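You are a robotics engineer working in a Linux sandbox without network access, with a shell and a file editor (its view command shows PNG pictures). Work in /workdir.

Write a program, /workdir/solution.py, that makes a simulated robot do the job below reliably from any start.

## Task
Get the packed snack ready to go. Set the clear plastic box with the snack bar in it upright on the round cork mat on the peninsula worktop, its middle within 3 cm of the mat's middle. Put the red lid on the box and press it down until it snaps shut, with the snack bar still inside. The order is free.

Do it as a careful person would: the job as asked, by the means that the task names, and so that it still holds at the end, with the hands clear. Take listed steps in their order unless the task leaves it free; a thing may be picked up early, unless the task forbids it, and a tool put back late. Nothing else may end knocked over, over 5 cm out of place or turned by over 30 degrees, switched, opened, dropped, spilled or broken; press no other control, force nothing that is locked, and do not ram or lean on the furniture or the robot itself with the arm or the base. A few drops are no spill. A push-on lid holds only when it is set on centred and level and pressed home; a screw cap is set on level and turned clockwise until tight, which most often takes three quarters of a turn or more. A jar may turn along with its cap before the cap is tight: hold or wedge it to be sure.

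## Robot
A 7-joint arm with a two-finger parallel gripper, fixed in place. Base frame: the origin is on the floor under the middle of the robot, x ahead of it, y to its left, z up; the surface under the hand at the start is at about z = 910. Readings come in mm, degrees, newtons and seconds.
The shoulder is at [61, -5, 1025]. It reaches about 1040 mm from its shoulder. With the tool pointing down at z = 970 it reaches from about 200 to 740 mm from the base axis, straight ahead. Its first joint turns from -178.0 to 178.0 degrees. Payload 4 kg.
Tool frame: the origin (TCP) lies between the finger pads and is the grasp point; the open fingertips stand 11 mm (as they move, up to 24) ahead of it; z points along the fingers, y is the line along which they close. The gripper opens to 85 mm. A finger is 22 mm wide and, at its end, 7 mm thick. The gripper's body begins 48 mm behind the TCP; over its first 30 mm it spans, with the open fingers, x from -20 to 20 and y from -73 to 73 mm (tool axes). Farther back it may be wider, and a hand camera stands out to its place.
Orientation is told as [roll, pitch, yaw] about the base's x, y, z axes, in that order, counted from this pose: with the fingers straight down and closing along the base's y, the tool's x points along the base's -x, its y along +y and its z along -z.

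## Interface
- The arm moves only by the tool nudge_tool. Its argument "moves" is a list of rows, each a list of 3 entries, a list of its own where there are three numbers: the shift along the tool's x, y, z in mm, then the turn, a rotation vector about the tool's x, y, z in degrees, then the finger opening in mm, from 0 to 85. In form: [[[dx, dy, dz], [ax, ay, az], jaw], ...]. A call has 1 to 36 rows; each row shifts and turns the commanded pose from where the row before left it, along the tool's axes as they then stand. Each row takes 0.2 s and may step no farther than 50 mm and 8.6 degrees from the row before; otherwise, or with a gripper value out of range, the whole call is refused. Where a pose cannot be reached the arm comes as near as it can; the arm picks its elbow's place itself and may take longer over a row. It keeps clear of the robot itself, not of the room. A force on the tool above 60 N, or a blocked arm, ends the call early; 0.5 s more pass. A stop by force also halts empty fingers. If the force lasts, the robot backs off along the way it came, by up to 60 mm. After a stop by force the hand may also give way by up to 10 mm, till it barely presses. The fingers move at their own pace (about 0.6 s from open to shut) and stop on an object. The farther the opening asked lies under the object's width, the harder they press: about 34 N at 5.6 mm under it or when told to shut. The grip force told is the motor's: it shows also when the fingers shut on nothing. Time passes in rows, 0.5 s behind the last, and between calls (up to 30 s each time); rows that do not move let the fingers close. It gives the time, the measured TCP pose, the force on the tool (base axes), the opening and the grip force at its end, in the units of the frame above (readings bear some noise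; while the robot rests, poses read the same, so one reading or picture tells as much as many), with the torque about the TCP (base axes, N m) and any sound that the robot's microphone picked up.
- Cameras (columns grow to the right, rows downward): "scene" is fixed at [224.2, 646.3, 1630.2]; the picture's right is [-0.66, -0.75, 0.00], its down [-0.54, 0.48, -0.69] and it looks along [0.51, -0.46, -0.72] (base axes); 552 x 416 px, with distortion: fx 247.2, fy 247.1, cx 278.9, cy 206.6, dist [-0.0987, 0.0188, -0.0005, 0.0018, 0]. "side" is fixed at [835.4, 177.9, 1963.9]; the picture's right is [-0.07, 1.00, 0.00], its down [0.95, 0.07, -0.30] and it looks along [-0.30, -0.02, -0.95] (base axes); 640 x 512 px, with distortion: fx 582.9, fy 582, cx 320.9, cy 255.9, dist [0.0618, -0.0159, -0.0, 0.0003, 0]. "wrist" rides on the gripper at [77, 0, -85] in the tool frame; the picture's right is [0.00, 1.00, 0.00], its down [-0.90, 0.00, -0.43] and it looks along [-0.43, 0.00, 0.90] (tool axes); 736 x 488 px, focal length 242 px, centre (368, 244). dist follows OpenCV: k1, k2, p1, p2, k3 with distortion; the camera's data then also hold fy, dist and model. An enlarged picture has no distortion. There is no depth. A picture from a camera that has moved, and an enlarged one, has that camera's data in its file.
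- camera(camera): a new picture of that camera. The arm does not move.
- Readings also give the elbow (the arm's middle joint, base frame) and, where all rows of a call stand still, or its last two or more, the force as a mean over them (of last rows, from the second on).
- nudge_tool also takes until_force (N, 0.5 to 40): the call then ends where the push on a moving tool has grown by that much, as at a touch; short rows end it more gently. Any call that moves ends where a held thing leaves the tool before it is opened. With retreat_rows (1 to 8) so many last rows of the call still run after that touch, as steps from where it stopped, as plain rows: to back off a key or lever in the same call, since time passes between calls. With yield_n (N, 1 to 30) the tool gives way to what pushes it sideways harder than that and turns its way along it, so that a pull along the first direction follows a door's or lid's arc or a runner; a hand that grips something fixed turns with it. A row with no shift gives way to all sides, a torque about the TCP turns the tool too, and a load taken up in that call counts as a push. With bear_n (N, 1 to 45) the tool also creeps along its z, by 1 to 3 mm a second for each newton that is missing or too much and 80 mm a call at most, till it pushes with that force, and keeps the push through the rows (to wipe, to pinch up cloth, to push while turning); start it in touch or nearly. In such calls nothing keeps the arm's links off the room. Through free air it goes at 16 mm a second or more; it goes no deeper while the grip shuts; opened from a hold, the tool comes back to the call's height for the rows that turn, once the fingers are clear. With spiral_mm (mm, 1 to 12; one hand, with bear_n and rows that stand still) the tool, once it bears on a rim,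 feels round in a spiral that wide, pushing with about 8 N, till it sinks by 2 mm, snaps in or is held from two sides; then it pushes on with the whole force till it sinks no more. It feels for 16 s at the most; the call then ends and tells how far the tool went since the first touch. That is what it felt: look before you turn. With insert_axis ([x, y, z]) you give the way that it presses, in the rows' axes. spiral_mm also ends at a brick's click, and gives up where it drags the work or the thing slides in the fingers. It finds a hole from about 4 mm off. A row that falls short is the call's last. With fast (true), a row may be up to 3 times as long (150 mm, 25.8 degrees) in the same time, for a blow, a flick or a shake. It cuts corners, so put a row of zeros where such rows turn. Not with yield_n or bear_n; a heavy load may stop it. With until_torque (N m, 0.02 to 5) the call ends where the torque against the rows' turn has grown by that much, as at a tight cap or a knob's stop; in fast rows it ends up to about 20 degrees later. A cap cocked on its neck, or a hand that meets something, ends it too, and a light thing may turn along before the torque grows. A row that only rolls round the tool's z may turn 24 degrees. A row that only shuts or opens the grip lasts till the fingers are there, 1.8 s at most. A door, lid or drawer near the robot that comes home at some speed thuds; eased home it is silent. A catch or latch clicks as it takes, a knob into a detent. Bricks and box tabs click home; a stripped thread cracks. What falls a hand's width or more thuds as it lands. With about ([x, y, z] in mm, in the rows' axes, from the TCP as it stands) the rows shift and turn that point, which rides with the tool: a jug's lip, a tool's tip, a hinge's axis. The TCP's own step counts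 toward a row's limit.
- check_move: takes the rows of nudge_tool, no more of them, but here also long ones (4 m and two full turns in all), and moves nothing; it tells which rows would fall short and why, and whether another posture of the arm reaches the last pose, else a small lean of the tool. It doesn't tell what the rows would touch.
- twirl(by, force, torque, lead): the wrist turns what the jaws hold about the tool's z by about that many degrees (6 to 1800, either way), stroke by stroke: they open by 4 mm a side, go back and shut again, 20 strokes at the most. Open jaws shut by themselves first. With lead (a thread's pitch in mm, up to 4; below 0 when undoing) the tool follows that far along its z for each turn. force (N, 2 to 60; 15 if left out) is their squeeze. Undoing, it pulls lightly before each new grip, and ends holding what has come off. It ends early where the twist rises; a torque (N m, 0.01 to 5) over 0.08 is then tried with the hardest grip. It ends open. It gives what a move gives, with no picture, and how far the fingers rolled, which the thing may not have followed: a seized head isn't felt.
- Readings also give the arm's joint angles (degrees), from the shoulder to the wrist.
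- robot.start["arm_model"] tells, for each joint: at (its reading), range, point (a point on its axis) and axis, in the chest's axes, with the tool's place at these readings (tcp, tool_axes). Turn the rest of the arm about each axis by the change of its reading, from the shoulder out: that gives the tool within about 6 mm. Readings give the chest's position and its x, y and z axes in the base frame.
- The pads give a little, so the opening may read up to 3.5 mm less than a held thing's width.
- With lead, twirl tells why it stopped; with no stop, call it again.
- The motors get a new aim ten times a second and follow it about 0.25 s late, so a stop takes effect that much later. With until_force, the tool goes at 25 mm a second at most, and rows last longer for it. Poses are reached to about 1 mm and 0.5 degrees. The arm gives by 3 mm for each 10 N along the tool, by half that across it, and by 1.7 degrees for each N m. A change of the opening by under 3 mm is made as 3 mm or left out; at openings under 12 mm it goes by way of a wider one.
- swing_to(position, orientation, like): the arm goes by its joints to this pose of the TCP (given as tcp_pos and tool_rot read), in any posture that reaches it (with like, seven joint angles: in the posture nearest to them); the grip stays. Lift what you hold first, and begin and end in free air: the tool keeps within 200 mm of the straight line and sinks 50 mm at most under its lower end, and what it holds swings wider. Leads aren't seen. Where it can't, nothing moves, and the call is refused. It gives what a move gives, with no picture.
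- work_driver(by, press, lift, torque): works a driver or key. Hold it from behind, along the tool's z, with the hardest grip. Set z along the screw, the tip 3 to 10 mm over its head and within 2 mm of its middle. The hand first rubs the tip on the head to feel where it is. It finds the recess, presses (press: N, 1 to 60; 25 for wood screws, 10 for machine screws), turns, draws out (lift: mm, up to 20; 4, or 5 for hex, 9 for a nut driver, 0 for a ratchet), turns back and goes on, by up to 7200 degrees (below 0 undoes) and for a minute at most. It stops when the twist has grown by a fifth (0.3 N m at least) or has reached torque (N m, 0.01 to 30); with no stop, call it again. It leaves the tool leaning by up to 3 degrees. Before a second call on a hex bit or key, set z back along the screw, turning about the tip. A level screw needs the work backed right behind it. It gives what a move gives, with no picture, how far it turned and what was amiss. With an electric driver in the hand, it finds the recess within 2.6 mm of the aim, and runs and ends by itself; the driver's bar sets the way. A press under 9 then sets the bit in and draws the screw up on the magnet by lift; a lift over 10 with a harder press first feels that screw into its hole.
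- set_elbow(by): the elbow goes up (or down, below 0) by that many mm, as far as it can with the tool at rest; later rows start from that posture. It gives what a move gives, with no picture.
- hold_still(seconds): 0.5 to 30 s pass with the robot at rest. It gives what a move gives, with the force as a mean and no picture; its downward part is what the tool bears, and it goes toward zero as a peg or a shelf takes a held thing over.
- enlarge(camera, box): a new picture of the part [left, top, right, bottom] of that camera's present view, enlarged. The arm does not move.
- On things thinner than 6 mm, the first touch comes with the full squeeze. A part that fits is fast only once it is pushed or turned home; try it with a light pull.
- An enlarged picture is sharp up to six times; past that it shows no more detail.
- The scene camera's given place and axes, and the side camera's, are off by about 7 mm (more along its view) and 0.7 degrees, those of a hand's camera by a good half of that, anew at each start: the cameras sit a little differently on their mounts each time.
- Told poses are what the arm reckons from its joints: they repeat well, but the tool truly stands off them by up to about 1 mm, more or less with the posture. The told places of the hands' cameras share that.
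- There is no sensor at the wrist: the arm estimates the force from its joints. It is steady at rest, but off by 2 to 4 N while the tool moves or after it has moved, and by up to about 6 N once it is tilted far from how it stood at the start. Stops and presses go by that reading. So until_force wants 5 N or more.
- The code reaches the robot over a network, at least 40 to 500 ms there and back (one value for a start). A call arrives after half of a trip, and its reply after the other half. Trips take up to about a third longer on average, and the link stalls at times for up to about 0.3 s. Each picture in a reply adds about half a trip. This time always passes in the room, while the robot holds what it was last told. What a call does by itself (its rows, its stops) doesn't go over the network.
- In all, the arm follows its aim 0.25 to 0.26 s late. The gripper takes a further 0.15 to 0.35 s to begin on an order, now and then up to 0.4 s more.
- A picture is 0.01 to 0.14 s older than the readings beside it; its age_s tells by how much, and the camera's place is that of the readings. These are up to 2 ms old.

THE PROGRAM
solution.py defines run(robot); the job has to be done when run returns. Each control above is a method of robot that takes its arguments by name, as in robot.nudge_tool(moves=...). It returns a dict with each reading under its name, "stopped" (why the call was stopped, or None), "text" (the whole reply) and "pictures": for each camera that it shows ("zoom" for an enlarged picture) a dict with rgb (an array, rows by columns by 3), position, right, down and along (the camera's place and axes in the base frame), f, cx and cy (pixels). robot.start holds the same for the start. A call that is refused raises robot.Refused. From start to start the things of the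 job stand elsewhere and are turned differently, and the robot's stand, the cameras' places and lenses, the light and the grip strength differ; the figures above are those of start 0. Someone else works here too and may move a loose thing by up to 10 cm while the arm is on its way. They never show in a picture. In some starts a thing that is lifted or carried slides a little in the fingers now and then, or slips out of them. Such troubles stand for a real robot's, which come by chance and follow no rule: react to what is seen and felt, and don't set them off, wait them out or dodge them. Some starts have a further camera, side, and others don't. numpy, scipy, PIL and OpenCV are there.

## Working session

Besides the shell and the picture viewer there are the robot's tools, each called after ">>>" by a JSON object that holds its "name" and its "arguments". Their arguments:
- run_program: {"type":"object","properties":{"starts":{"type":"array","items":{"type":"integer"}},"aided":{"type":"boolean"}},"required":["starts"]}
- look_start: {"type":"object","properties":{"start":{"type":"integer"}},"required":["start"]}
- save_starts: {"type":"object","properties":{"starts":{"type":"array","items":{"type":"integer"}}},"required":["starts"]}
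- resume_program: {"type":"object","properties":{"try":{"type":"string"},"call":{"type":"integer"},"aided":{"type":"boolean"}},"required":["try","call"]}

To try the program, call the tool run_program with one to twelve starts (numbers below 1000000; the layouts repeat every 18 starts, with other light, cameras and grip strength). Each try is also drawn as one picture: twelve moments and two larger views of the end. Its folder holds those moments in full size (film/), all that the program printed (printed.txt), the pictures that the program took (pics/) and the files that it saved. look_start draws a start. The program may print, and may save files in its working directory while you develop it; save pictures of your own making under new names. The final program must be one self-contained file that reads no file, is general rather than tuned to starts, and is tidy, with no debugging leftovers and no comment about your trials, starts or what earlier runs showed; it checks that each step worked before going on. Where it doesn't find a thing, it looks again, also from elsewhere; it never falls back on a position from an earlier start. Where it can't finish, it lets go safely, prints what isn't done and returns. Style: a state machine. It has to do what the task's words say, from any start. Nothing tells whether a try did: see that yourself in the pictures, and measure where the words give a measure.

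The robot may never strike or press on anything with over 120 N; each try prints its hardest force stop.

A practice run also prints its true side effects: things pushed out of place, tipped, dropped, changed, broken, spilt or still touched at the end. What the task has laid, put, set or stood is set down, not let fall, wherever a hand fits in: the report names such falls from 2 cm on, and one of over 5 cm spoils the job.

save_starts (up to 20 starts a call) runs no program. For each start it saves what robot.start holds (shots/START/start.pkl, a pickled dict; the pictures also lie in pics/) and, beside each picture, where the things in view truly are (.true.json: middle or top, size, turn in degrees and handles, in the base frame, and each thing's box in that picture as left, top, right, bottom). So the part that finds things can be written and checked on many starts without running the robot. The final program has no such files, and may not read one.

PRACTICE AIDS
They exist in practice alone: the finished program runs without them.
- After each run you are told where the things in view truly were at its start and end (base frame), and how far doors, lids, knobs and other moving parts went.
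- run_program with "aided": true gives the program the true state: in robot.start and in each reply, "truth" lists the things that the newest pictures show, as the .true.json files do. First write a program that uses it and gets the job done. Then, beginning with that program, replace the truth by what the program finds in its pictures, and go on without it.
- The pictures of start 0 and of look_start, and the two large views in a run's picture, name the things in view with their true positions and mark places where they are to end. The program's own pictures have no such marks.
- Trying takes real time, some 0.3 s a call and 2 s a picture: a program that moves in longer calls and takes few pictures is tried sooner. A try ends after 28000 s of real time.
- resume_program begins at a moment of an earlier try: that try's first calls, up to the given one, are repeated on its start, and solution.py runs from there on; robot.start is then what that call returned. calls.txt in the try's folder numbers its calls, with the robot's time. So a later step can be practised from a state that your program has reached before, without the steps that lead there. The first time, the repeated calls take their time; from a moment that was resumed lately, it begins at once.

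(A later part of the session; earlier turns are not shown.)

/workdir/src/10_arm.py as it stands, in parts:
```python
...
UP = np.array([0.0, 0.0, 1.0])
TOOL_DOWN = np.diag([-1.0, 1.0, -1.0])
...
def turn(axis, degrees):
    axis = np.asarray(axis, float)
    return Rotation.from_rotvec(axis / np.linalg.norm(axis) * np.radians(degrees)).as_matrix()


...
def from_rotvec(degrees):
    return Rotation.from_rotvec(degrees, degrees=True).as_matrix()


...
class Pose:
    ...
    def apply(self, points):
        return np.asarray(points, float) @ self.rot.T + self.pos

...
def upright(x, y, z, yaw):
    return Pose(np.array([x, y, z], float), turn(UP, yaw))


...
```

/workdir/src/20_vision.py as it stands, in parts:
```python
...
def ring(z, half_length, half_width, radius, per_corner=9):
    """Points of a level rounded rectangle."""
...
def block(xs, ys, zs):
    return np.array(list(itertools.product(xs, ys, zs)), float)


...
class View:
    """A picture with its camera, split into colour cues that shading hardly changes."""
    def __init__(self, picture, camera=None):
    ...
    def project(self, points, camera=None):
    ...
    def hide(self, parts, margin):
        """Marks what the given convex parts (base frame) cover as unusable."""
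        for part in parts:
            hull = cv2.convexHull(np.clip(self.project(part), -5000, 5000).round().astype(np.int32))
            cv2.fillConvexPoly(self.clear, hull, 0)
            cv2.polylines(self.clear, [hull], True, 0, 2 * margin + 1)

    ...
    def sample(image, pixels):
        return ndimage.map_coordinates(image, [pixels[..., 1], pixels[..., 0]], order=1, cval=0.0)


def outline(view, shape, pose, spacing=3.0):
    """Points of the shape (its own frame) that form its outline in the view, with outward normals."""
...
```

```bash
cd /workdir && cat src/20_vision.py && cat ba2.py && cat e8.py && cat mk.sh
```

```text
# ------------------------------------------------------------------ shapes

def ring(z, half_length, half_width, radius, per_corner=9):
    """Points of a level rounded rectangle."""
    points = []
    for quarter, (sx, sy) in enumerate(((1, 1), (-1, 1), (-1, -1), (1, -1))):
        a = np.radians(90 * quarter + np.linspace(0, 90, per_corner))
        points.append(np.c_[sx * (half_length - radius) + radius * np.cos(a),
                            sy * (half_width - radius) + radius * np.sin(a), np.full(per_corner, float(z))])
    return np.vstack(points)


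def block(xs, ys, zs):
    return np.array(list(itertools.product(xs, ys, zs)), float)


@dataclass(frozen=True)
class Shape:
    """Convex parts; the origin is under the middle, where the thing stands, and x runs along it."""
    parts: tuple
    cue: str            # the colour cue that is high on the thing
    contrast: float     # its least step at the outline


def lid_shape(p=(85, 49, 25, 33.0 - 10, 3, 3, 24, 87, 21)):
    l, w, r, zs, inset, _, tw, tx, tz = p
    body = np.vstack([ring(10, l, w, r), ring(zs, l, w, r), ring(zs + 0.7 * (27 - zs), l - 0.3 * inset, w - 0.3 * inset, r - 0.3 * inset),
                      ring(27, l - inset, w - inset, r - inset)])
    return Shape((body, block((85, tx), (-tw, tw), (0, tz)), block((-tx, -85), (-tw, tw), (0, tz))), "red", 0.25)


def box_shape(p=(81, 45, 22, 55, 60, 70, 34, 14, 76, 40)):
    l, w, r, z0, z1, bl, bw, br, tl, tw = p
    return Shape((np.vstack([ring(z0, l, w, r), ring(z1, l, w, r)]),
                  np.vstack([ring(2, bl, bw, br), ring(56, tl, tw, r - 5)])), "grey", 0.09)


LID = lid_shape()
BOX = box_shape()
MAT = Shape((np.vstack([ring(z, 180, 180, 180, 24) for z in (0, 6)]),), "dark", 0.2)


def gripper_parts(opening):
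    """Convex parts that cover the fingers and the gripper's body, in the tool frame."""
    inner, tip = opening / 2, tip_ahead(opening)
    parts = [block((-30, 30), (-38, 38), (-75, -60)), block((-20, 20), (-20, 20), (-75, -47))]
    for s in (-1, 1):
        pad = block((-11, 11), (s * inner, s * (inner + 7)), (tip, tip - 38))
        joint = block((-14, 14), (s * (inner + 3), s * (inner + 17)), (tip - 38, tip - 52))
        knuckle = block((-20, 20), (s * 6, s * 22), (-80,))
        elbow = block((-14, 14), (s * (inner + 24), s * (inner + 38)), (tip - 50,))
        parts += [np.vstack([pad, joint[joint[:, 2] > tip - 40]]), np.vstack([joint * (1.4, 1, 1), knuckle]),
                  np.vstack([joint, elbow]), np.vstack([elbow, block((-14, 14), (s * 45, s * 72), (-85,))])]
    return parts


# ------------------------------------------------------------------ vision

class View:
    """A picture with its camera, split into colour cues that shading hardly changes."""

    def __init__(self, picture, camera=None):
        self.rgb = np.asarray(picture["rgb"], np.float32)
        self.camera = camera or Pose(np.asarray(picture["position"], float),
                                     np.c_[picture["right"], picture["down"], picture["along"]])
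        self.focal = np.array([picture["f"], picture.get("fy", picture["f"])])
        self.centre = np.array([picture["cx"], picture["cy"]]) - 0.5
        self.dist = picture.get("dist")
        self.clear = np.ones(self.rgb.shape[:2], np.float32)
        r, g, b = np.moveaxis(np.log(cv2.GaussianBlur(self.rgb, (0, 0), 0.7) + 10), 2, 0)
        self.cues = {"red": r - g, "grey": b - r, "dark": -g}

    def project(self, points, camera=None):
        camera = camera or self.camera
        p = (np.asarray(points, float) - camera.pos) @ camera.rot
        xy = p[..., :2] / np.maximum(p[..., 2:], 1.0)
        if self.dist is not None:
            k1, k2, p1, p2, k3 = self.dist
            x, y = xy[..., 0], xy[..., 1]
            r2 = np.minimum(x * x + y * y, 3.0)
            gain = 1 + r2 * (k1 + r2 * (k2 + r2 * k3))
            xy = np.stack([x * gain + 2 * p1 * x * y + p2 * (r2 + 2 * x * x),
                           y * gain + p1 * (r2 + 2 * y * y) + 2 * p2 * x * y], -1)
        return xy * self.focal + self.centre

    def hide(self, parts, margin):
        """Marks what the given convex parts (base frame) cover as unusable."""
        for part in parts:
            hull = cv2.convexHull(np.clip(self.project(part), -5000, 5000).round().astype(np.int32))
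            cv2.fillConvexPoly(self.clear, hull, 0)
            cv2.polylines(self.clear, [hull], True, 0, 2 * margin + 1)

    @staticmethod
    def sample(image, pixels):
        return ndimage.map_coordinates(image, [pixels[..., 1], pixels[..., 0]], order=1, cval=0.0)


def outline(view, shape, pose, spacing=3.0):
    """Points of the shape (its own frame) that form its outline in the view, with outward normals."""
    flats = [view.project(pose.apply(part)) for part in shape.parts]
    hulls = [cv2.convexHull(f.astype(np.float32), returnPoints=False)[:, 0] for f in flats]
    points, normals = [], []
    for i, (part, f, hull) in enumerate(zip(shape.parts, flats, hulls)):
        loop = np.r_[hull, hull[0]]
        edges = np.diff(f[loop], axis=0)
        lengths = np.linalg.norm(edges, axis=1) + 1e-9
        ends = np.cumsum(lengths)
        at = np.arange(spacing / 2, ends[-1], max(spacing, ends[-1] / 400))
        k = np.searchsorted(ends, at)
        share = (1 - (ends[k] - at) / lengths[k])[:, None]
        where = f[loop[k]] + share * edges[k]
        keep = np.ones(len(at), bool)
        for j, (other, other_hull) in enumerate(zip(flats, hulls)):
            if j != i:
                corners = other[other_hull]
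                sides = np.roll(corners, -1, axis=0) - corners
                sides /= np.linalg.norm(sides, axis=1)[:, None] + 1e-9
                gaps = where[:, None] - corners
                keep &= (gaps[..., 0] * sides[:, 1] - gaps[..., 1] * sides[:, 0]).max(axis=1) > 0
        points.append((part[loop[k]] + share * (part[loop[k + 1]] - part[loop[k]]))[keep])
        normals.append((np.c_[edges[k, 1], -edges[k, 0]] / lengths[k, None])[keep])
    return np.vstack(points), np.vstack(normals)


def find_edges(view, shape, pose, reach):
    """Looks up to reach pixels across the expected outline for the step in the shape's cue.

    Returns the outline's visible points, their normals, the edge pixels and whether a step was found."""
    points, normals = outline(view, shape, pose)
    pixels = view.project(pose.apply(points))
    offsets = np.arange(-reach - 2, reach + 2.01, 0.5)
    lines = pixels[:, None] + offsets[:, None] * normals[:, None]
    clear = view.sample(view.clear, lines) > 0.99
    cue = view.sample(view.cues[shape.cue], lines)
    steps = np.where(clear[:, :-8] & clear[:, 8:], cue[:, :-8] - cue[:, 8:], 0.0)
    if shape.cue == "grey":
        steps[view.sample(view.cues["red"], lines[:, 8:]) > np.median(view.cues["red"]) + 0.3] = 0
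    favoured = np.minimum(steps, 2.5 * shape.contrast) * (1 - 0.3 * np.abs(offsets[4:-4]) / reach) + 0.1 * steps
    best = favoured.argmax(axis=1)
    rows = np.arange(len(best))
    found = steps[rows, best] > shape.contrast
    edges = lines[rows, best + 4]
    near = np.arange(-3, 3.01, 0.5)
    for _ in range(2):
        lines = edges[:, None] + near[:, None] * normals[:, None]
        colours = np.stack([view.sample(view.rgb[..., c], lines) for c in range(3)], -1)
        outside = colours[:, -2:].mean(axis=1) + 10
        plus, minus = {"red": (0, 1), "grey": (2, 0), "dark": (None, 1)}[shape.cue]
        level = -colours[..., minus] if plus is None else \
            colours[..., plus] - colours[..., minus] * (outside[:, plus] / outside[:, minus])[:, None]
        slope = np.maximum(level[:, :-1] - level[:, 1:], 0) ** 2 + 1e-9
        edges = edges + normals * (slope @ (near[1:] - 0.25) / slope.sum(axis=1))[:, None]
    seen = clear[:, len(offsets) // 2 - 6:len(offsets) // 2 + 7].all(axis=1)
    found &= (view.sample(view.clear, lines) > 0.99).all(axis=1)
    return points[seen], normals[seen], edges[seen], found[seen], len(points)


exec(open('ba.py').read().split("def fit(")[0])
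def lid_shape(p):
    l,w,r,zs,inset,tw,tx,tz,dl=p
    body=np.vstack([ring(10,l,w,r),ring(zs,l-dl,w-dl,r-dl),ring(zs+0.7*(27-zs),l-dl-0.3*inset,w-dl-0.3*inset,r-dl-0.3*inset),ring(27,l-dl-inset,w-dl-inset,r-dl-inset)])
    return Shape((body,block((l-1,tx),(-tw,tw),(0,tz)),block((-tx,1-l),(-tw,tw),(0,tz))),"red",0.25)
lp=np.array([85,49,25,23,3,24,87,21,0.]); bp=np.array([81,45,22,55,60,70,34,14,76,40.])
lp0=lp.copy(); bp0=bp.copy()
mode=sys.argv[1]
X={s:np.zeros(12) for s in starts}
T={s:{n:np.r_[tr(data[s],m)['centre'][:2],90] for n,m in (('box','food box'),('lid','lid'))} for s in starts}
V={s:[(d,View(d['pic'])) for d in data[s] if d['tag'] in('box','lid')] for s in starts}
def obj(s,n,x):
    a=T[s][n]+(x[6:9] if n=='box' else x[9:12]); return upright(a[0],a[1],910,a[2])
def support(v,shape,pose,N,E,P):
    # signed distance of edge pixel to the shape's outline, by the support function of the nearest part
    out=[]
    for part in shape.parts:
        f=v.project(pose.apply(part)); out.append((f@N.T).max(0)-(E*N).sum(1))
    return np.array(out)
for it,reach in enumerate((14,8,4,3,3,3,3)):
    sh={'box':box_shape(bp),'lid':lid_shape(lp)}
    obs={}
    for s in starts:
        obs[s]=[]
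        for d,v in V[s]:
            x=X[s]; v.camera=cam(d,x[:6],mode); v.clear[:]=1
            tool=v.camera@(MOUNT@adj(x[:6])).inverse()
            v.hide([tool.apply(p) for p in gripper_parts(d['width'])],4)
            pose=obj(s,d['tag'],x)
            P,N,E,F,_=find_edges(v,sh[d['tag']],pose,reach); P,N,E=P[F],N[F],E[F]
            own=np.abs(support(v,sh[d['tag']],pose,N,v.project(pose.apply(P)),P)).argmin(0)
            obs[s].append((d,v,P,N,E,own))
    def res(z,split=False):
        l,b=z[:9],z[9:19]; sh={'box':box_shape(b),'lid':lid_shape(l)}; r=[]
        for i,s in enumerate(starts):
            x=z[19+12*i:31+12*i]
            for d,v,P,N,E,own in obs[s]:
                v.camera=cam(d,x[:6],mode)
                r.append(support(v,sh[d['tag']],obj(s,d['tag'],x),N,E,P)[own,np.arange(len(own))])
        if split: return r
        w=0.3 if it>1 else 30
        return np.concatenate(r+[w*(l-lp0),w*(b-bp0)])
    z=least_squares(res,np.r_[lp,bp,np.concatenate([X[s] for s in starts])],loss='soft_l1',f_scale=0.5,max_nfev=6).x
    lp,bp=z[:9],z[9:19]
    for i,s in enumerate(starts): X[s]=z[19+12*i:31+12*i]
r=res(z,True)
print(mode,'lid',lp,'box',bp)
for i,s in enumerate(starts): print(s,X[s][:6],X[s][6:],np.array([np.sqrt(np.mean(np.minimum(a**2,4))) for a in r[10*i:10*i+10]]))
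print('rms',np.sqrt(np.mean(np.minimum(np.concatenate(r)**2,4))))
pickle.dump((lp,bp,X),open(f'ba_{mode}.pkl','wb'))
import pickle
def get(r,n): return [t for t in r['truth'] if t['name']==n][0]
def run(robot):
    np.set_printoptions(suppress=True,precision=1)
    a=Arm(robot); data=[]
    def snap(tag):
        r=robot.camera(camera='wrist')
        data.append(dict(tag=tag,pic=r['pictures']['wrist'],pos=a.pose.pos,rot=a.pose.rot,width=a.width,truth=r['truth'],q=a.reading['joint angles']))
        d=a.aim.inverse()@a.pose
        print(tag,a.pose.pos,a.reading['joint angles'],np.array(a.posture(a.aim)[0]).round(),d.pos,rotvec(d.rot),a.pose.inverse().apply(r['pictures']['wrist']['position']))
        return r
    a.swing(a.pose_for(np.array([480,60,1280.]),np.array([0,-25,0.]),0))
    r=snap('survey')
    B=np.array(get(robot.start,'food box')['centre']); L=B+[0,-620,-12]; M=np.array(get(robot.start,'round place mat')['centre'])
    for name,P,views in [('box',B,[(-90,130,40),(-90,90,20),(0,150,20),(90,130,60),(90,220,30)]),('mat',M,[(90,250,0),(0,260,0),(-90,260,0)]),('lid',L,[(-90,130,40),(-90,80,40),(0,150,20),(90,110,60),(90,220,30)])]:
        for roll,h,back in views:
            o=a.outward(P)
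            for lean in range(0,45,5):
                p=a.pose_for(P+UP*h-o*back,np.cross(o,UP)*lean,roll)
                p=p.shifted(-20*p.rot[:,0])
                if a.reaches(p): break
            a.move(a.aim.at_height(max(a.aim.pos[2],p.pos[2])),p)
            snap(name)
    for j in (50,30,0):
        a.grip(j); a.grip(j); snap('jaw')
    pickle.dump(data,open('data.pkl','wb'))
#!/bin/bash
cat lib.py "$1" > solution.py
```

```bash
cd /workdir && cat ba.py && cat B.txt && cat mont.py && ls runs runs/006_start2/pics runs/010_start1 && cat shots/0/pics/*wrist*.true.json | head -80; ls shots/0 shots/0/pics
```

```text
import pickle,sys
exec(open('src/10_arm.py').read()); exec(open('src/20_vision.py').read())
from scipy.optimize import least_squares
np.set_printoptions(suppress=True,precision=2,linewidth=170)
MOUNT=Pose(np.array([77.,0,-85]),np.c_[[0,1,0],[-0.9027,0,-0.4303],[-0.4303,0,0.9027]])
def adj(d): return Pose(np.array(d[:3]),from_rotvec(d[3:6]))
starts=[1,2,7,10,15]
data={s:pickle.load(open(f'runs/010_start{s}/data.pkl','rb')) for s in starts}
def cam(d,delta,mode):
    tool=Pose(d['pos'],d['rot'])
    p=d['pic']; told=Pose(p['position'],Rotation.from_matrix(np.c_[p['right'],p['down'],p['along']]).as_matrix())
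    if mode=='A': return told@adj(delta)
    if mode=='B': return tool@MOUNT@adj(delta)
    if mode=='C': return Pose(tool.apply(MOUNT.pos),told.rot)@adj(delta)
def tr(D,n):
    for d in D:
        for t in d['truth']:
            if t['name']==n: return t
def fit(s,mode,shapes,x=None,show=False):
    D=data[s]
    T={n:np.r_[tr(D,m)['centre'][:2],910,90] for n,m in (('box','food box'),('lid','lid'))}
    views=[(d,View(d['pic'])) for d in D if d['tag'] in T]
    first=x is None
    if first: x=np.zeros(14)
    def obj(n,x): return upright(*(T[n]+(x[6:10] if n=='box' else x[10:14])))
    for reach in ((14,8,4,3) if first else (3,)):
        obs=[]
        for d,v in views:
            v.camera=cam(d,x[:6],mode); v.clear[:]=1
            tool=v.camera@(MOUNT@adj(x[:6])).inverse()
            v.hide([tool.apply(p) for p in gripper_parts(d['width'])],4)
            P,N,E,F,_=find_edges(v,shapes[d['tag']],obj(d['tag'],x),reach)
            obs.append((d,v,P[F],N[F],E[F]))
        def res(x,split=False):
            r=[((v.project(obj(d['tag'],x).apply(P),cam(d,x[:6],mode))-E)*N).sum(1) for d,v,P,N,E in obs]
            return r if split else np.concatenate(r)
        x=least_squares(res,x,loss='soft_l1',f_scale=0.5).x
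    r=res(x,True)
    if show: print(s,mode,x[:6],x[6:10],x[10:],np.array([np.sqrt(np.mean(np.minimum(a**2,4))) for a in r]))
    return x,obs,obj
if __name__=='__main__':
    shapes={'box':BOX,'lid':LID}
    for s in starts:
        for mode in 'ABC': x,obs,obj=fit(s,mode,shapes,show=True)
    ims=[]
    for d,v,P,N,E in obs[::2]+obs[-2:-1]:
        im=v.rgb[...,::-1]*(0.6+0.6*v.clear[...,None]); im=cv2.resize(im,None,fx=2,fy=2)
        for p in v.project(obj(d['tag'],x).apply(P)): cv2.circle(im,tuple((p*2+0.5).round().astype(int)),1,(0,255,0),-1)
        ims.append(cv2.resize(im[100:,200:1300],None,fx=0.6,fy=0.6,interpolation=cv2.INTER_AREA))
    cv2.imwrite('pics/a.png',np.vstack([np.hstack(ims[:3]),np.hstack(ims[3:6])]).clip(0,255).astype('uint8'))
B lid [84.81 48.63 28.81 23.45  5.5  24.45 84.94 22.85  0.26] box [80.85 45.05 25.62 55.48 58.94 69.95 34.89 14.04 76.   40.01]
1 [ 1.73 -1.01  6.57  0.13  0.43 -0.66] [-0.33  0.46  0.91  0.18  0.61  0.92] [0.45 0.33 0.35 0.41 0.62 0.26 0.33 0.35 0.35 0.38]
2 [ 1.68  2.3   1.55 -0.1  -0.06  0.07] [-0.58  0.25  0.09  0.04  0.68  0.33] [0.21 0.24 0.26 0.23 0.16 0.36 0.51 0.46 0.5  0.31]
7 [-1.53 -2.5   0.07  0.   -0.01  0.57] [-0.18 -0.09 -0.48 -0.04  0.06 -0.58] [0.27 0.46 0.21 0.31 0.34 0.56 0.41 0.47 0.39 0.32]
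10 [ 0.84  3.65 -8.26 -0.05 -0.08  0.2 ] [-0.22 -0.32 -0.27 -0.19 -0.04 -0.4 ] [0.46 0.25 0.29 0.41 0.26 0.93 0.95 0.58 0.69 0.41]
15 [-1.83 -1.26 -7.53  0.31  0.5  -0.05] [-0.38  0.54  0.62  0.4   0.62  0.48] [0.44 0.58 0.41 0.46 0.32 0.91 0.39 0.59 0.56 0.52]
rms 0.4591507309007189
import sys,cv2,numpy as np
out=sys.argv[1]; cols=int(sys.argv[2]); W=int(sys.argv[3])
ims=[]
for f in sys.argv[4:]:
    im=cv2.imread(f); s=W/im.shape[1]; im=cv2.resize(im,(W,int(im.shape[0]*s)),interpolation=cv2.INTER_AREA if s<1 else cv2.INTER_CUBIC)
    cv2.putText(im,'/'.join(f.split('/')[-3::2]),(4,14),0,0.45,(0,255,255),1); ims.append(im)
H=max(i.shape[0] for i in ims)
ims=[cv2.copyMakeBorder(i,0,H-i.shape[0],0,0,0) for i in ims]
while len(ims)%cols: ims.append(np.zeros_like(ims[0]))
cv2.imwrite(out,np.vstack([np.hstack(ims[i:i+cols]) for i in range(0,len(ims),cols)]))
runs:
002_start0
003_start0
004_start0
005_start0
006_start2
007_start0
008_start0
008_start2
008_start3
009_start0
009_start7
010_start1
010_start10
010_start15
010_start2
010_start4
010_start7

runs/006_start2/pics:
000_scene.json
000_scene.png
000_side.json
000_side.png
000_wrist.json
000_wrist.png
003_wrist.json
003_wrist.png
005_wrist.json
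005_wrist.png
010_wrist.json
010_wrist.png
012_wrist.json
012_wrist.png
013_zoom.json
013_zoom.png
016_wrist.json
016_wrist.png
018_wrist.json
018_wrist.png
023_wrist.json
023_wrist.png
025_wrist.json
025_wrist.png
032_wrist.json
032_wrist.png
036_wrist.json
036_wrist.png
039_wrist.json
039_wrist.png
041_wrist.json
041_wrist.png
042_zoom.json
042_zoom.png
047_wrist.json
047_wrist.png
048_zoom.json
048_zoom.png
070_wrist.json
070_wrist.png
071_zoom.json
071_zoom.png

runs/010_start1:
calls.txt
data.pkl
film
film.png
pics
printed.txt
solution.py
{"time_s": 0.0, "things": [{"name": "food box", "centre": [560.0, 473.0, 940.0], "size": [162.0, 90.0, 61.0], "yaw": 90.0, "tilt": 0, "foot_top_z": [910.0, 971.0], "box": [696, 250, 736, 313]}, {"name": "round place mat", "centre": [594.0, 120.0, 913.0], "size": [360.0, 360.0, 6.0], "yaw": 141.0, "tilt": 0, "foot_top_z": [910.0, 916.0], "box": [387, 166, 640, 372]}, {"name": "lid", "centre": [560.0, -147.0, 928.0], "size": [170.0, 98.0, 17.0], "yaw": 90.0, "tilt": 0, "foot_top_z": [920.0, 937.0], "box": [261, 244, 389, 309]}]}shots/0:
pics
start.pkl

shots/0/pics:
000_scene.json
000_scene.png
000_scene.true.json
000_side.json
000_side.png
000_side.true.json
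000_wrist.json
000_wrist.png
000_wrist.true.json
```

View /workdir/start0/pics/000_scene.png

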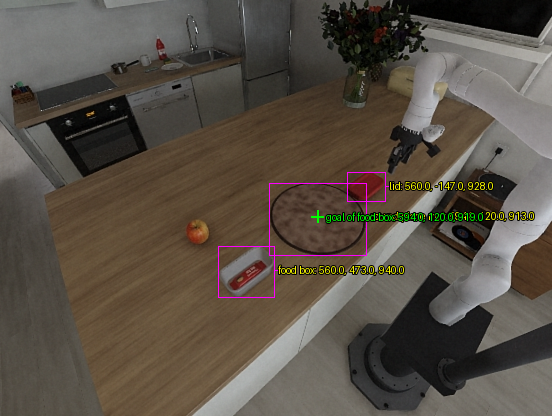

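```bash
cd /workdir && python mont.py pics/a.png 3 600 runs/006_start2/pics/{003,010,016,023,025,032,036,039,047}_wrist.png && python mont.py pics/b.png 3 600 runs/010_start1/pics/*_wrist.png && ls runs/010_start1/pics
```

```text
000_scene.json
000_scene.png
000_side.json
000_side.png
000_wrist.json
000_wrist.png
003_wrist.json
003_wrist.png
005_wrist.json
005_wrist.png
008_wrist.json
008_wrist.png
010_wrist.json
010_wrist.png
013_wrist.json
013_wrist.png
015_wrist.json
015_wrist.png
018_wrist.json
018_wrist.png
020_wrist.json
020_wrist.png
023_wrist.json
023_wrist.png
025_wrist.json
025_wrist.png
028_wrist.json
028_wrist.png
030_wrist.json
030_wrist.png
033_wrist.json
033_wrist.png
035_wrist.json
035_wrist.png
039_wrist.json
039_wrist.png
042_wrist.json
042_wrist.png
046_wrist.json
046_wrist.png
```

View /workdir/pics/a.png

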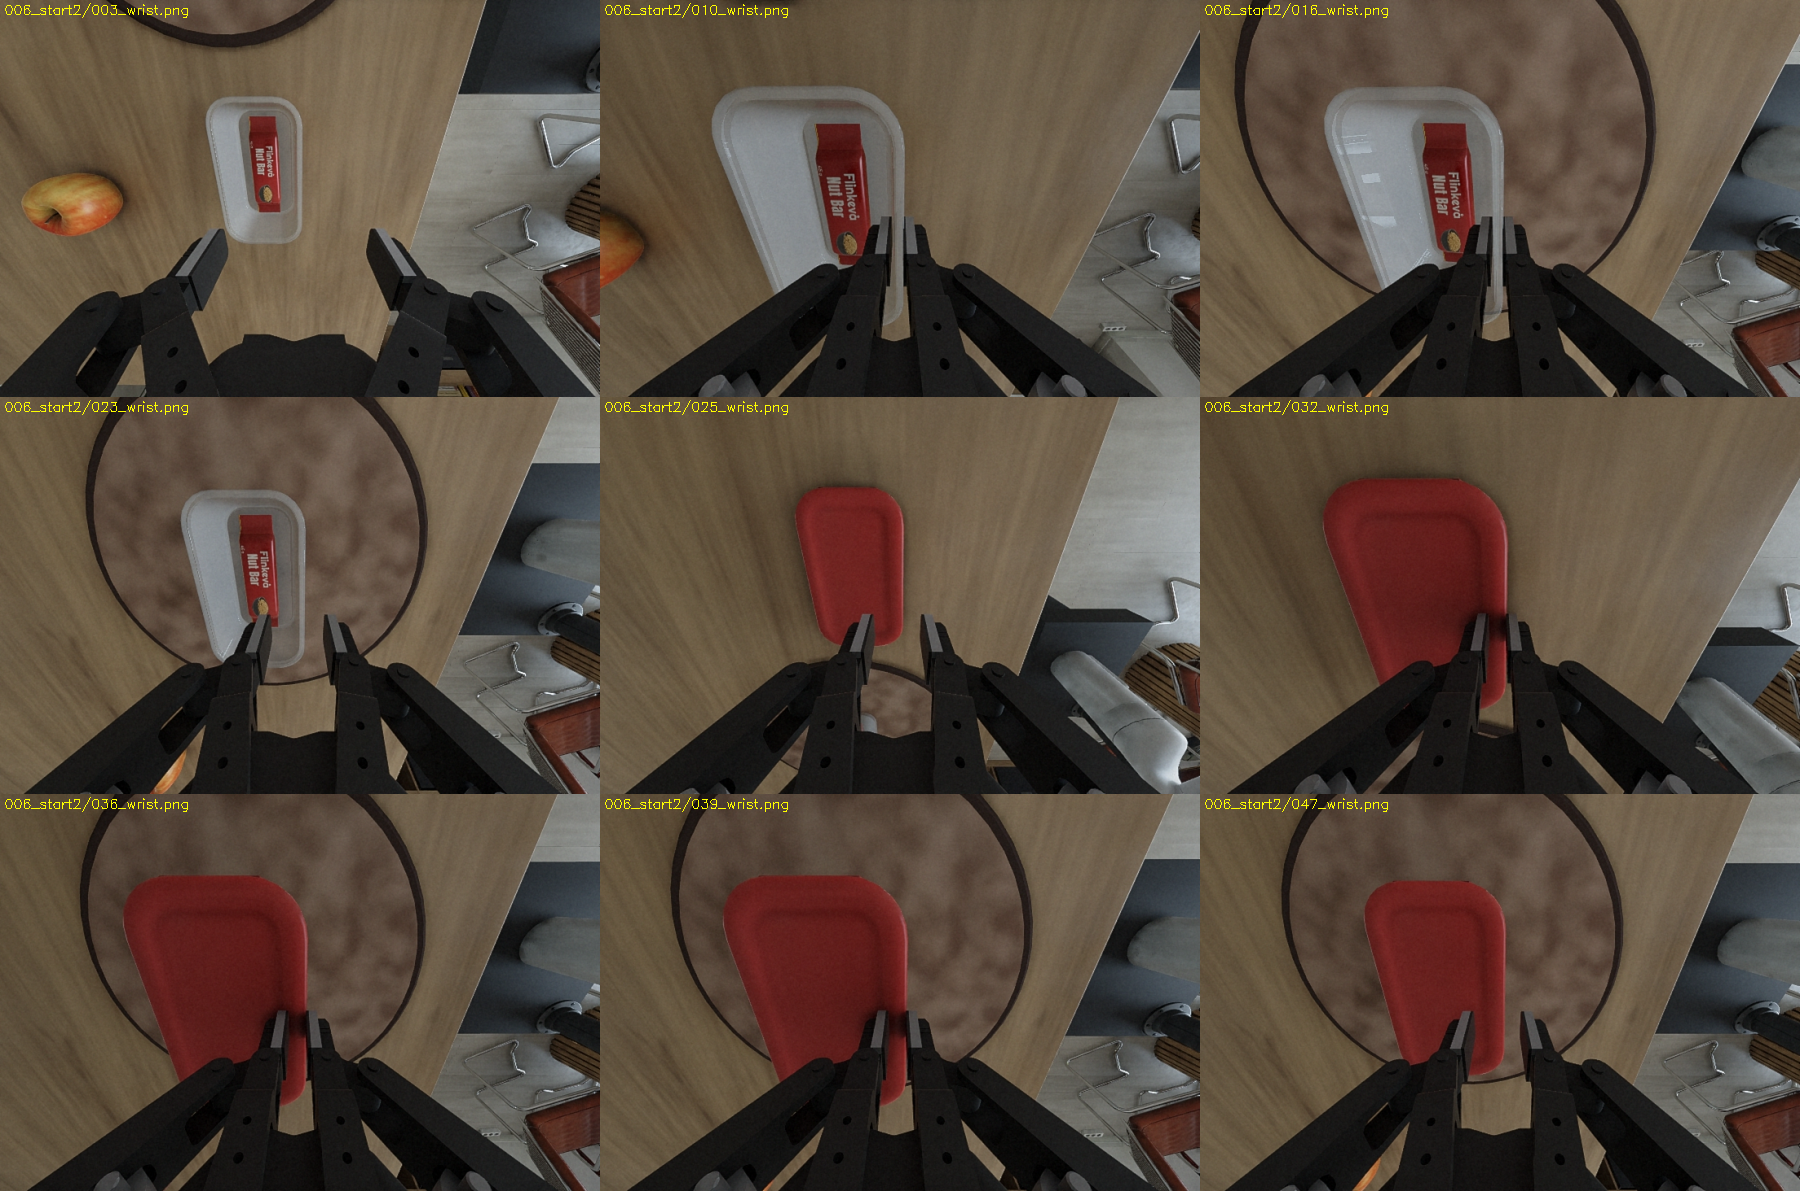

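```bash
cd /workdir && cp src/20_vision.py vision_old.py && python - <<'EOF'
s=open('src/20_vision.py').read()
a=s.index('@dataclass(frozen=True)\nclass Shape'); b=s.index('def gripper_parts')
s=s[:a]+'''@dataclass(frozen=True)
class Shape:
    """A thing as convex parts. Its origin is under its middle, where it stands; x runs along it."""
    parts: tuple
    plan: tuple         # half length, half width and corner radius of its outline from above
    level: float        # the height of that outline
    band: float         # how far in from the outline it has its colour
    cue: str            # the colour cue that is high there
    contrast: float     # the cue's least step at the outline


LID = Shape((np.vstack([ring(10, 84.8, 48.6, 28.8), ring(23.4, 84.6, 48.4, 28.5),
                        ring(25.9, 82.9, 46.7, 26.9), ring(27, 79, 42.9, 23)]),
             block((83.8, 84.9), (-24.4, 24.4), (0, 22.8)), block((-84.9, -83.8), (-24.4, 24.4), (0, 22.8))),
            plan=(85, 49, 28), level=20, band=49, cue="red", contrast=0.25)
BOX = Shape((np.vstack([ring(55.5, 80.9, 45.1, 25.6), ring(58.9, 80.9, 45.1, 25.6)]),
             np.vstack([ring(2, 70, 35, 14), ring(56, 76, 40, 20)])),
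            plan=(81, 45, 25), level=50, band=22, cue="grey", contrast=0.09)
MAT = Shape((np.vstack([ring(z, 180, 180, 180, 24) for z in (0, 6)]),),
            plan=(180, 180, 180), level=5, band=9, cue="dark", contrast=0.2)


'''+s[b:]
s=s.rstrip()+'''


@dataclass(frozen=True)
class Sighting:
    pose: Pose
    support: float      # the share of the visible outline that lies on an edge in the pictures
    visible: float      # the share of the outline that is in view

    @property
    def sure(self):
        return self.support > 0.6 and self.support * self.visible > 0.35


STANDING = (300, 300, 0, 0, 0, 90)      # how far x, y, z (mm) and the turns about them (degrees) may stray
LOOSE = (20, 20, 15, 15, 15, 15)
MOUNTING = (3, 3, 6, 0.5, 0.5, 0.5)


def adjusted(pose, change):
    return pose @ Pose(change[:3], from_rotvec(change[3:]))


def fit(views, shape, pose, spread=STANDING, reaches=(8, 4, 3), calibrate=False):
    """Moves the shape until its outline lies on the edges in all views.

    With calibrate, the views' common camera mount is fitted too, and left in them."""
    scale = np.array(spread + (MOUNTING if calibrate else (0,) * 6), float)
    free = np.flatnonzero(scale)
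    mounts = [view.mount for view in views]
    state = np.zeros(12)

    def misses(state):
        placed = adjusted(pose, state[:6])
        return np.concatenate([
            ((view.project(placed.apply(points), view.base @ adjusted(mount, state[6:])) - edges) * normals).sum(axis=1)
            for view, mount, (points, normals, edges) in zip(views, mounts, matches)])

    for reach in reaches:
        edges = [find_edges(view, shape, adjusted(pose, state[:6]), reach) for view in views]
        matches = [(e.points[e.found], e.normals[e.found], e.pixels[e.found]) for e in edges]
        if sum(e.found.sum() for e in edges) < 15:
            return Sighting(pose, 0.0, 0.0)
        for softness in (reach / 2, reach / 4, reach / 5):
            miss = misses(state)
            slopes = np.stack([(misses(state + 0.01 * np.eye(12)[i]) - miss) / 0.01 for i in free], 1)
            weighted = slopes.T * 0.2 / (1 + (miss / softness) ** 2)
            state[free] -= np.linalg.solve(weighted @ slopes + np.diag(scale[free] ** -2.0),
                                           weighted @ miss + state[free] / scale[free] ** 2)
        for view, mount in zip(views, mounts):
            view.mount = adjusted(mount, state[6:])
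    seen = sum(len(e.found) for e in edges)
    return Sighting(adjusted(pose, state[:6]), float((np.abs(misses(state)) < 1.5).sum() / seen),
                    seen / sum(e.total for e in edges))


def likely_places(view, shape, z, count=4, cell=5.0):
    """Where, seen from above, a patch of the shape's outline and colour stands out most."""
    x, y = np.meshgrid(np.arange(100, 1100, cell), np.arange(-900, 900, cell), indexing="ij")
    pixels = view.project(np.stack([x, y, np.full_like(x, z + shape.level)], -1))
    clear = (view.sample(view.clear, pixels) > 0.99).astype(np.float32)
    cue = view.sample(view.cues[shape.cue], pixels) * clear
    length, width, radius = shape.plan
    u, v = np.meshgrid(*[np.arange(-(length + 30) // cell, (length + 30) // cell + 1) * cell] * 2, indexing="ij")
    yaws = range(0, 180, 10) if length > width else (0,)
    scores = []
    for yaw in yaws:
        along, across = np.abs(np.tensordot(turn(UP, -yaw)[:2, :2], [u, v], 1))
        a, b = along - length + radius, across - width + radius
        gap = np.hypot(np.maximum(a, 0), np.maximum(b, 0)) + np.minimum(np.maximum(a, b), 0) - radius
        means, shares = [], []
        for zone in ((gap < 0) & (gap > -shape.band), (gap > 4) & (gap < 22)):
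            kernel = (zone / zone.sum()).astype(np.float32)
            shares.append(cv2.filter2D(clear, -1, kernel, borderType=cv2.BORDER_CONSTANT))
            means.append(cv2.filter2D(cue, -1, kernel, borderType=cv2.BORDER_CONSTANT) / np.maximum(shares[-1], 0.01))
        scores.append((means[0] - means[1]) * np.clip(2.5 * np.minimum(*shares) - 0.75, 0, 1))
    best, which = np.max(scores, axis=0), np.argmax(scores, axis=0)
    peaks = np.argwhere((best == ndimage.maximum_filter(best, 11)) & (best > 0.5 * shape.contrast))
    peaks = sorted(map(tuple, peaks), key=lambda p: -best[p])[:count]
    return [upright(x[p], y[p], z, yaws[which[p]]) for p in peaks]
'''
s=s.replace('''    def __init__(self, picture, camera=None):
        self.rgb = np.asarray(picture["rgb"], np.float32)
        self.camera = camera or Pose(np.asarray(picture["position"], float),
                                     np.c_[picture["right"], picture["down"], picture["along"]])
''','''    def __init__(self, picture, base=None, mount=Pose(np.zeros(3), np.eye(3))):
        self.rgb = np.asarray(picture["rgb"], np.float32)
        self.base = base or Pose(np.asarray(picture["position"], float),
                                 np.c_[picture["right"], picture["down"], picture["along"]])
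        self.mount = mount
''').replace("camera = camera or self.camera","camera = camera or self.base @ self.mount")
s=s.replace("    return points[seen], normals[seen], edges[seen], found[seen], len(points)","    return Edges(points[seen], normals[seen], edges[seen], found[seen], len(points))")
s=s.replace('''def find_edges(view, shape, pose, reach):
    """Looks up to reach pixels across the expected outline for the step in the shape's cue.

    Returns the outline's visible points, their normals, the edge pixels and whether a step was found."""
''','''@dataclass(frozen=True)
class Edges:
    points: np.ndarray      # the visible points of an outline, in the shape's frame
    normals: np.ndarray
    pixels: np.ndarray      # where the picture has its edge
    found: np.ndarray
    total: int              # the number of points, hidden ones included


def find_edges(view, shape, pose, reach):
    """Looks up to reach pixels across the expected outline for the step in the shape's cue."""
''')
s=s.replace('''def gripper_parts''','''CAMERA_MOUNT = Pose(np.array([77.0, 0.0, -85.0]), turn((0, 1, 0), -25.49) @ turn(UP, 90))


def gripper_parts''')
open('src/20_vision.py','w').write(s)
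EOF
cat > dev.py <<'EOF'
import pickle,sys,json,time,glob
exec(open('src/10_arm.py').read()); exec(open('src/20_vision.py').read())
np.set_printoptions(suppress=True,precision=2,linewidth=170)
def wview(pic,tool,width,mount=CAMERA_MOUNT):
    v=View(pic,tool,mount); v.hide([tool.apply(p) for p in gripper_parts(width)],8); return v
def toolpose(r):
    return Pose(np.array(r['tcp_pos'],float),Rotation.from_euler("xyz", r["tool_rot"], degrees=True).as_matrix()@TOOL_DOWN)
def draw(v,items,sc=1):
    im=v.rgb[...,::-1]*(0.6+0.6*v.clear[...,None]); im=cv2.resize(im,None,fx=sc,fy=sc).clip(0,255).astype('uint8')
    for shape,pose,col in items:
        P,_=outline(v,shape,pose)
        for p in v.project(pose.apply(P)): cv2.circle(im,tuple(((p+0.5)*sc-0.5).round().astype(int).tolist()),1 if sc>1 else 0,col,-1)
    return im
EOF
cat > t1.py <<'EOF'
exec(open('dev.py').read())
print(CAMERA_MOUNT.rot)
names={'food box':BOX,'lid':LID,'round place mat':MAT}
for s in range(18):
    st=pickle.load(open(f'shots/{s}/start.pkl','rb'))
    T={}
    for f in glob.glob(f'shots/{s}/pics/*.true.json'):
        for t in json.load(open(f))['things']: T[t['name']]=t
    for cam,pic in st['pictures'].items():
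        v=wview(pic,toolpose(st),st['width']) if cam=='wrist' else View(pic)
        out=[]
        for n,sh in names.items():
            t0=time.time()
            R=[fit([v],sh,p,reaches=(8,4,3)) for p in likely_places(v,sh,910)]
            o=n[:5]+':'
            for r in R:
                e=np.linalg.norm(r.pose.pos[:2]-T[n]['centre'][:2])
                if e<40: o+=' [%.0f %.2f %.2f]'%(e,r.support,r.visible)
                elif r.support>0.45: o+=' X(%.2f %.2f)'%(r.support,r.visible)
            out.append(o.ljust(44))
        print(s,cam.ljust(6),*out,'%.2f'%(time.time()-t0))
EOF
python t1.py
```

```text
[[ 0.   -0.9  -0.43]
 [ 1.    0.    0.  ]
 [ 0.   -0.43  0.9 ]]
0 scene  food : X(0.54 1.00) X(0.53 1.00)             lid: [22 1.00 1.00]                          round: [15 0.77 1.00]                        0.15
0 wrist  food : X(0.54 0.68)                          lid: [3 1.00 0.84]                           round: [1 0.96 0.82]                         0.12
0 side   food : [6 1.00 1.00]                         lid: [7 0.98 1.00]                           round: [6 0.98 1.00]                         0.18Traceback (most recent call last):
  File "/workdir/t1.py", line 17, in <module>
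    e=np.linalg.norm(r.pose.pos[:2]-T[n]['centre'][:2])
                                    ~^^^
KeyError: 'lid'
```

```bash
cd /workdir && sed -i "s/^    for cam,pic in st/    T.setdefault('lid',dict(centre=np.array(T['food box']['centre'])+[0,-620,0]))\n    for cam,pic in st/" t1.py && python t1.py
```

```text
[[ 0.   -0.9  -0.43]
 [ 1.    0.    0.  ]
 [ 0.   -0.43  0.9 ]]
0 scene  food : X(0.54 1.00) X(0.53 1.00)             lid: [22 1.00 1.00]                          round: [15 0.77 1.00]                        0.08
0 wrist  food : X(0.54 0.68)                          lid: [3 1.00 0.84]                           round: [1 0.96 0.82]                         0.07
0 side   food : [6 1.00 1.00]                         lid: [7 0.98 1.00]                           round: [6 0.98 1.00]                         0.08
1 scene  food : X(0.45 1.00) [28 1.00 1.00] [28 1.00 1.00] lid: [18 1.00 1.00]                          round: [19 0.94 1.00] X(0.57 0.82)           0.07
1 wrist  food :                                       lid: [11 0.98 0.98]                          round:                                       0.10
1 side   food :                                       lid: [8 1.00 1.00]                           round: [8 1.00 1.00]                         0.08
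2 scene  food : [13 1.00 1.00] [13 1.00 1.00]         lid: [19 0.74 1.00]                          round: [17 0.98 1.00]                        0.06
2 wrist  food : [4 0.97 0.64]                         lid: [3 0.98 0.93]                           round: [6 1.00 0.79]                         0.06
2 side   food : [9 1.00 1.00]                         lid: [12 1.00 1.00]                          round: [9 1.00 1.00]                         0.08
3 scene  food : [12 0.99 1.00] X(0.50 1.00)           lid: [13 0.95 1.00]                          round: [12 0.97 1.00]                        0.07
3 wrist  food :                                       lid: [3 0.99 0.78]                           round: [5 1.00 0.68]                         0.14
3 side   food : [5 1.00 1.00]                         lid: [9 0.99 1.00]                           round: [4 0.02 1.00]                         0.11
4 scene  food : X(0.64 1.00) [30 0.93 1.00] [30 0.93 1.00] lid: [18 0.92 1.00]                          round: [22 0.95 1.00]                        0.06
4 wrist  food :                                       lid:                                         round: [3 0.92 0.45]                         0.07
4 side   food : [10 1.00 1.00]                        lid: [8 1.00 1.00]                           round: [8 0.97 1.00]                         0.08
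5 scene  food : [8 1.00 1.00] [8 0.98 1.00]           lid: [16 1.00 1.00]                          round: [20 0.89 1.00]                        0.14
5 wrist  food : [4 1.00 0.95] [3 0.86 1.00] [4 0.98 0.96] lid:                                         round:                                       0.09
5 side   food :                                       lid: [6 0.98 1.00]                           round: [2 1.00 1.00]                         0.11
6 scene  food : [15 0.93 1.00] X(0.58 1.00) X(0.58 1.00) lid: [9 0.92 1.00]                           round: [10 1.00 1.00]                        0.08
6 wrist  food : [10 0.69 0.80] X(0.68 0.45)           lid: [6 1.00 0.96]                           round: [6 1.00 0.91]                         0.11
6 side   food : [1 0.96 1.00]                         lid: [5 1.00 1.00]                           round: [4 0.68 1.00]                         0.09
7 scene  food : [18 1.00 1.00] X(0.47 0.70)           lid: [28 0.98 1.00]                          round: [21 1.00 1.00]                        0.07
7 wrist  food :                                       lid: [2 0.98 1.00]                           round: [1 0.92 0.76]                         0.16
7 side   food : X(0.59 0.57)                          lid: [1 1.00 1.00]                           round: [1 0.87 1.00]                         0.08
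8 scene  food : [6 1.00 1.00] X(0.50 1.00)            lid: [2 0.98 1.00]                           round: [5 1.00 1.00]                         0.14
8 wrist  food :                                       lid: [6 1.00 1.00]                           round: [5 1.00 0.78]                         0.08
8 side   food :                                       lid: [2 1.00 1.00]                           round: [2 1.00 1.00]                         0.08
9 scene  food : [28 1.00 1.00] [28 1.00 1.00] X(0.62 1.00) lid: [16 0.96 1.00]                          round: [19 0.88 1.00]                        0.07
9 wrist  food : [4 1.00 0.44]                         lid: [3 0.97 0.64]                           round: [3 0.99 0.48]                         0.18
9 side   food : [3 1.00 1.00]                         lid: [3 1.00 1.00]                           round: [1 0.06 1.00]                         0.18
10 scene  food : [4 1.00 1.00] [4 1.00 1.00]           lid: [4 0.97 1.00]                           round: [2 0.90 1.00]                         0.14
10 wrist  food : [16 0.62 0.96]                        lid: [12 0.63 1.00]                          round: [3 0.48 0.88]                         0.15
10 side   food :                                       lid: [7 0.97 1.00]                           round: [6 0.89 1.00]                         0.08
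11 scene  food : [37 0.18 1.00] [12 1.00 1.00]         lid: [14 0.96 1.00]                          round: [12 1.00 1.00]                        0.13
11 wrist  food : X(0.61 0.51)                          lid: [6 0.88 1.00]                           round: [13 0.61 0.64]                        0.18
11 side   food : X(0.54 1.00) X(0.47 1.00)             lid: [10 0.89 1.00]                          round: [10 0.99 1.00]                        0.15
12 scene  food : [23 1.00 1.00] [23 1.00 1.00] X(0.67 0.72) lid: [27 1.00 1.00]                          round: [28 0.90 1.00]                        0.11
12 wrist  food :                                       lid: [5 0.99 1.00]                           round: [8 0.91 0.80]                         0.09
12 side   food : X(0.59 0.69) [6 1.00 1.00] X(0.46 1.00) lid: [7 0.99 1.00]                           round: [9 0.97 1.00]                         0.13
13 scene  food : [20 0.49 1.00] [12 0.95 1.00] X(0.52 1.00) lid: [25 0.94 1.00]                          round: [21 0.40 1.00]                        0.14
13 wrist  food : [6 0.86 0.81]                         lid: [8 0.81 0.92]                           round: [2 0.67 0.82]                         0.16
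13 side   food : [6 1.00 1.00]                         lid: [5 0.98 1.00]                           round: [4 1.00 1.00]                         0.17
14 scene  food : [9 1.00 1.00] [9 1.00 1.00] X(0.59 1.00) lid: [23 0.95 1.00]                          round: [14 0.88 1.00]                        0.15
14 wrist  food : [5 0.95 0.82] [24 0.25 0.84]          lid: [5 0.97 1.00]                           round: [5 0.90 0.77]                         0.16
14 side   food : X(0.71 0.56) [2 0.99 1.00]            lid: [6 0.69 1.00]                           round: [5 0.67 1.00]                         0.12
15 scene  food : [27 0.39 1.00] [25 0.97 1.00]         lid: X(0.97 1.00)                            round:                                       0.06
15 wrist  food : [16 0.62 0.84] [12 0.76 0.81]         lid:                                         round:                                       0.04
15 side   food : [6 1.00 1.00]                         lid: [6 0.98 1.00]                           round: [5 1.00 1.00]                         0.08
16 scene  food : [4 1.00 1.00] X(0.53 1.00)            lid: [3 1.00 1.00]                           round: [3 1.00 1.00]                         0.07
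16 wrist  food : [16 0.56 0.94] [34 0.36 1.00]         lid: [25 0.76 0.92]                          round:                                       0.07
16 side   food : [5 1.00 1.00] X(0.48 1.00)            lid: [5 1.00 1.00]                           round: [7 1.00 1.00]                         0.08
17 scene  food : [22 0.90 1.00] [22 0.92 1.00] X(0.46 1.00) lid: [24 0.97 1.00]                          round: [25 0.91 1.00]                        0.06
17 wrist  food : [4 0.97 0.90]                         lid: [7 0.97 0.82]                           round: [2 0.87 0.83]                         0.12
17 side   food :                                       lid: [6 0.94 1.00]                           round: [7 1.00 1.00]                         0.13
```

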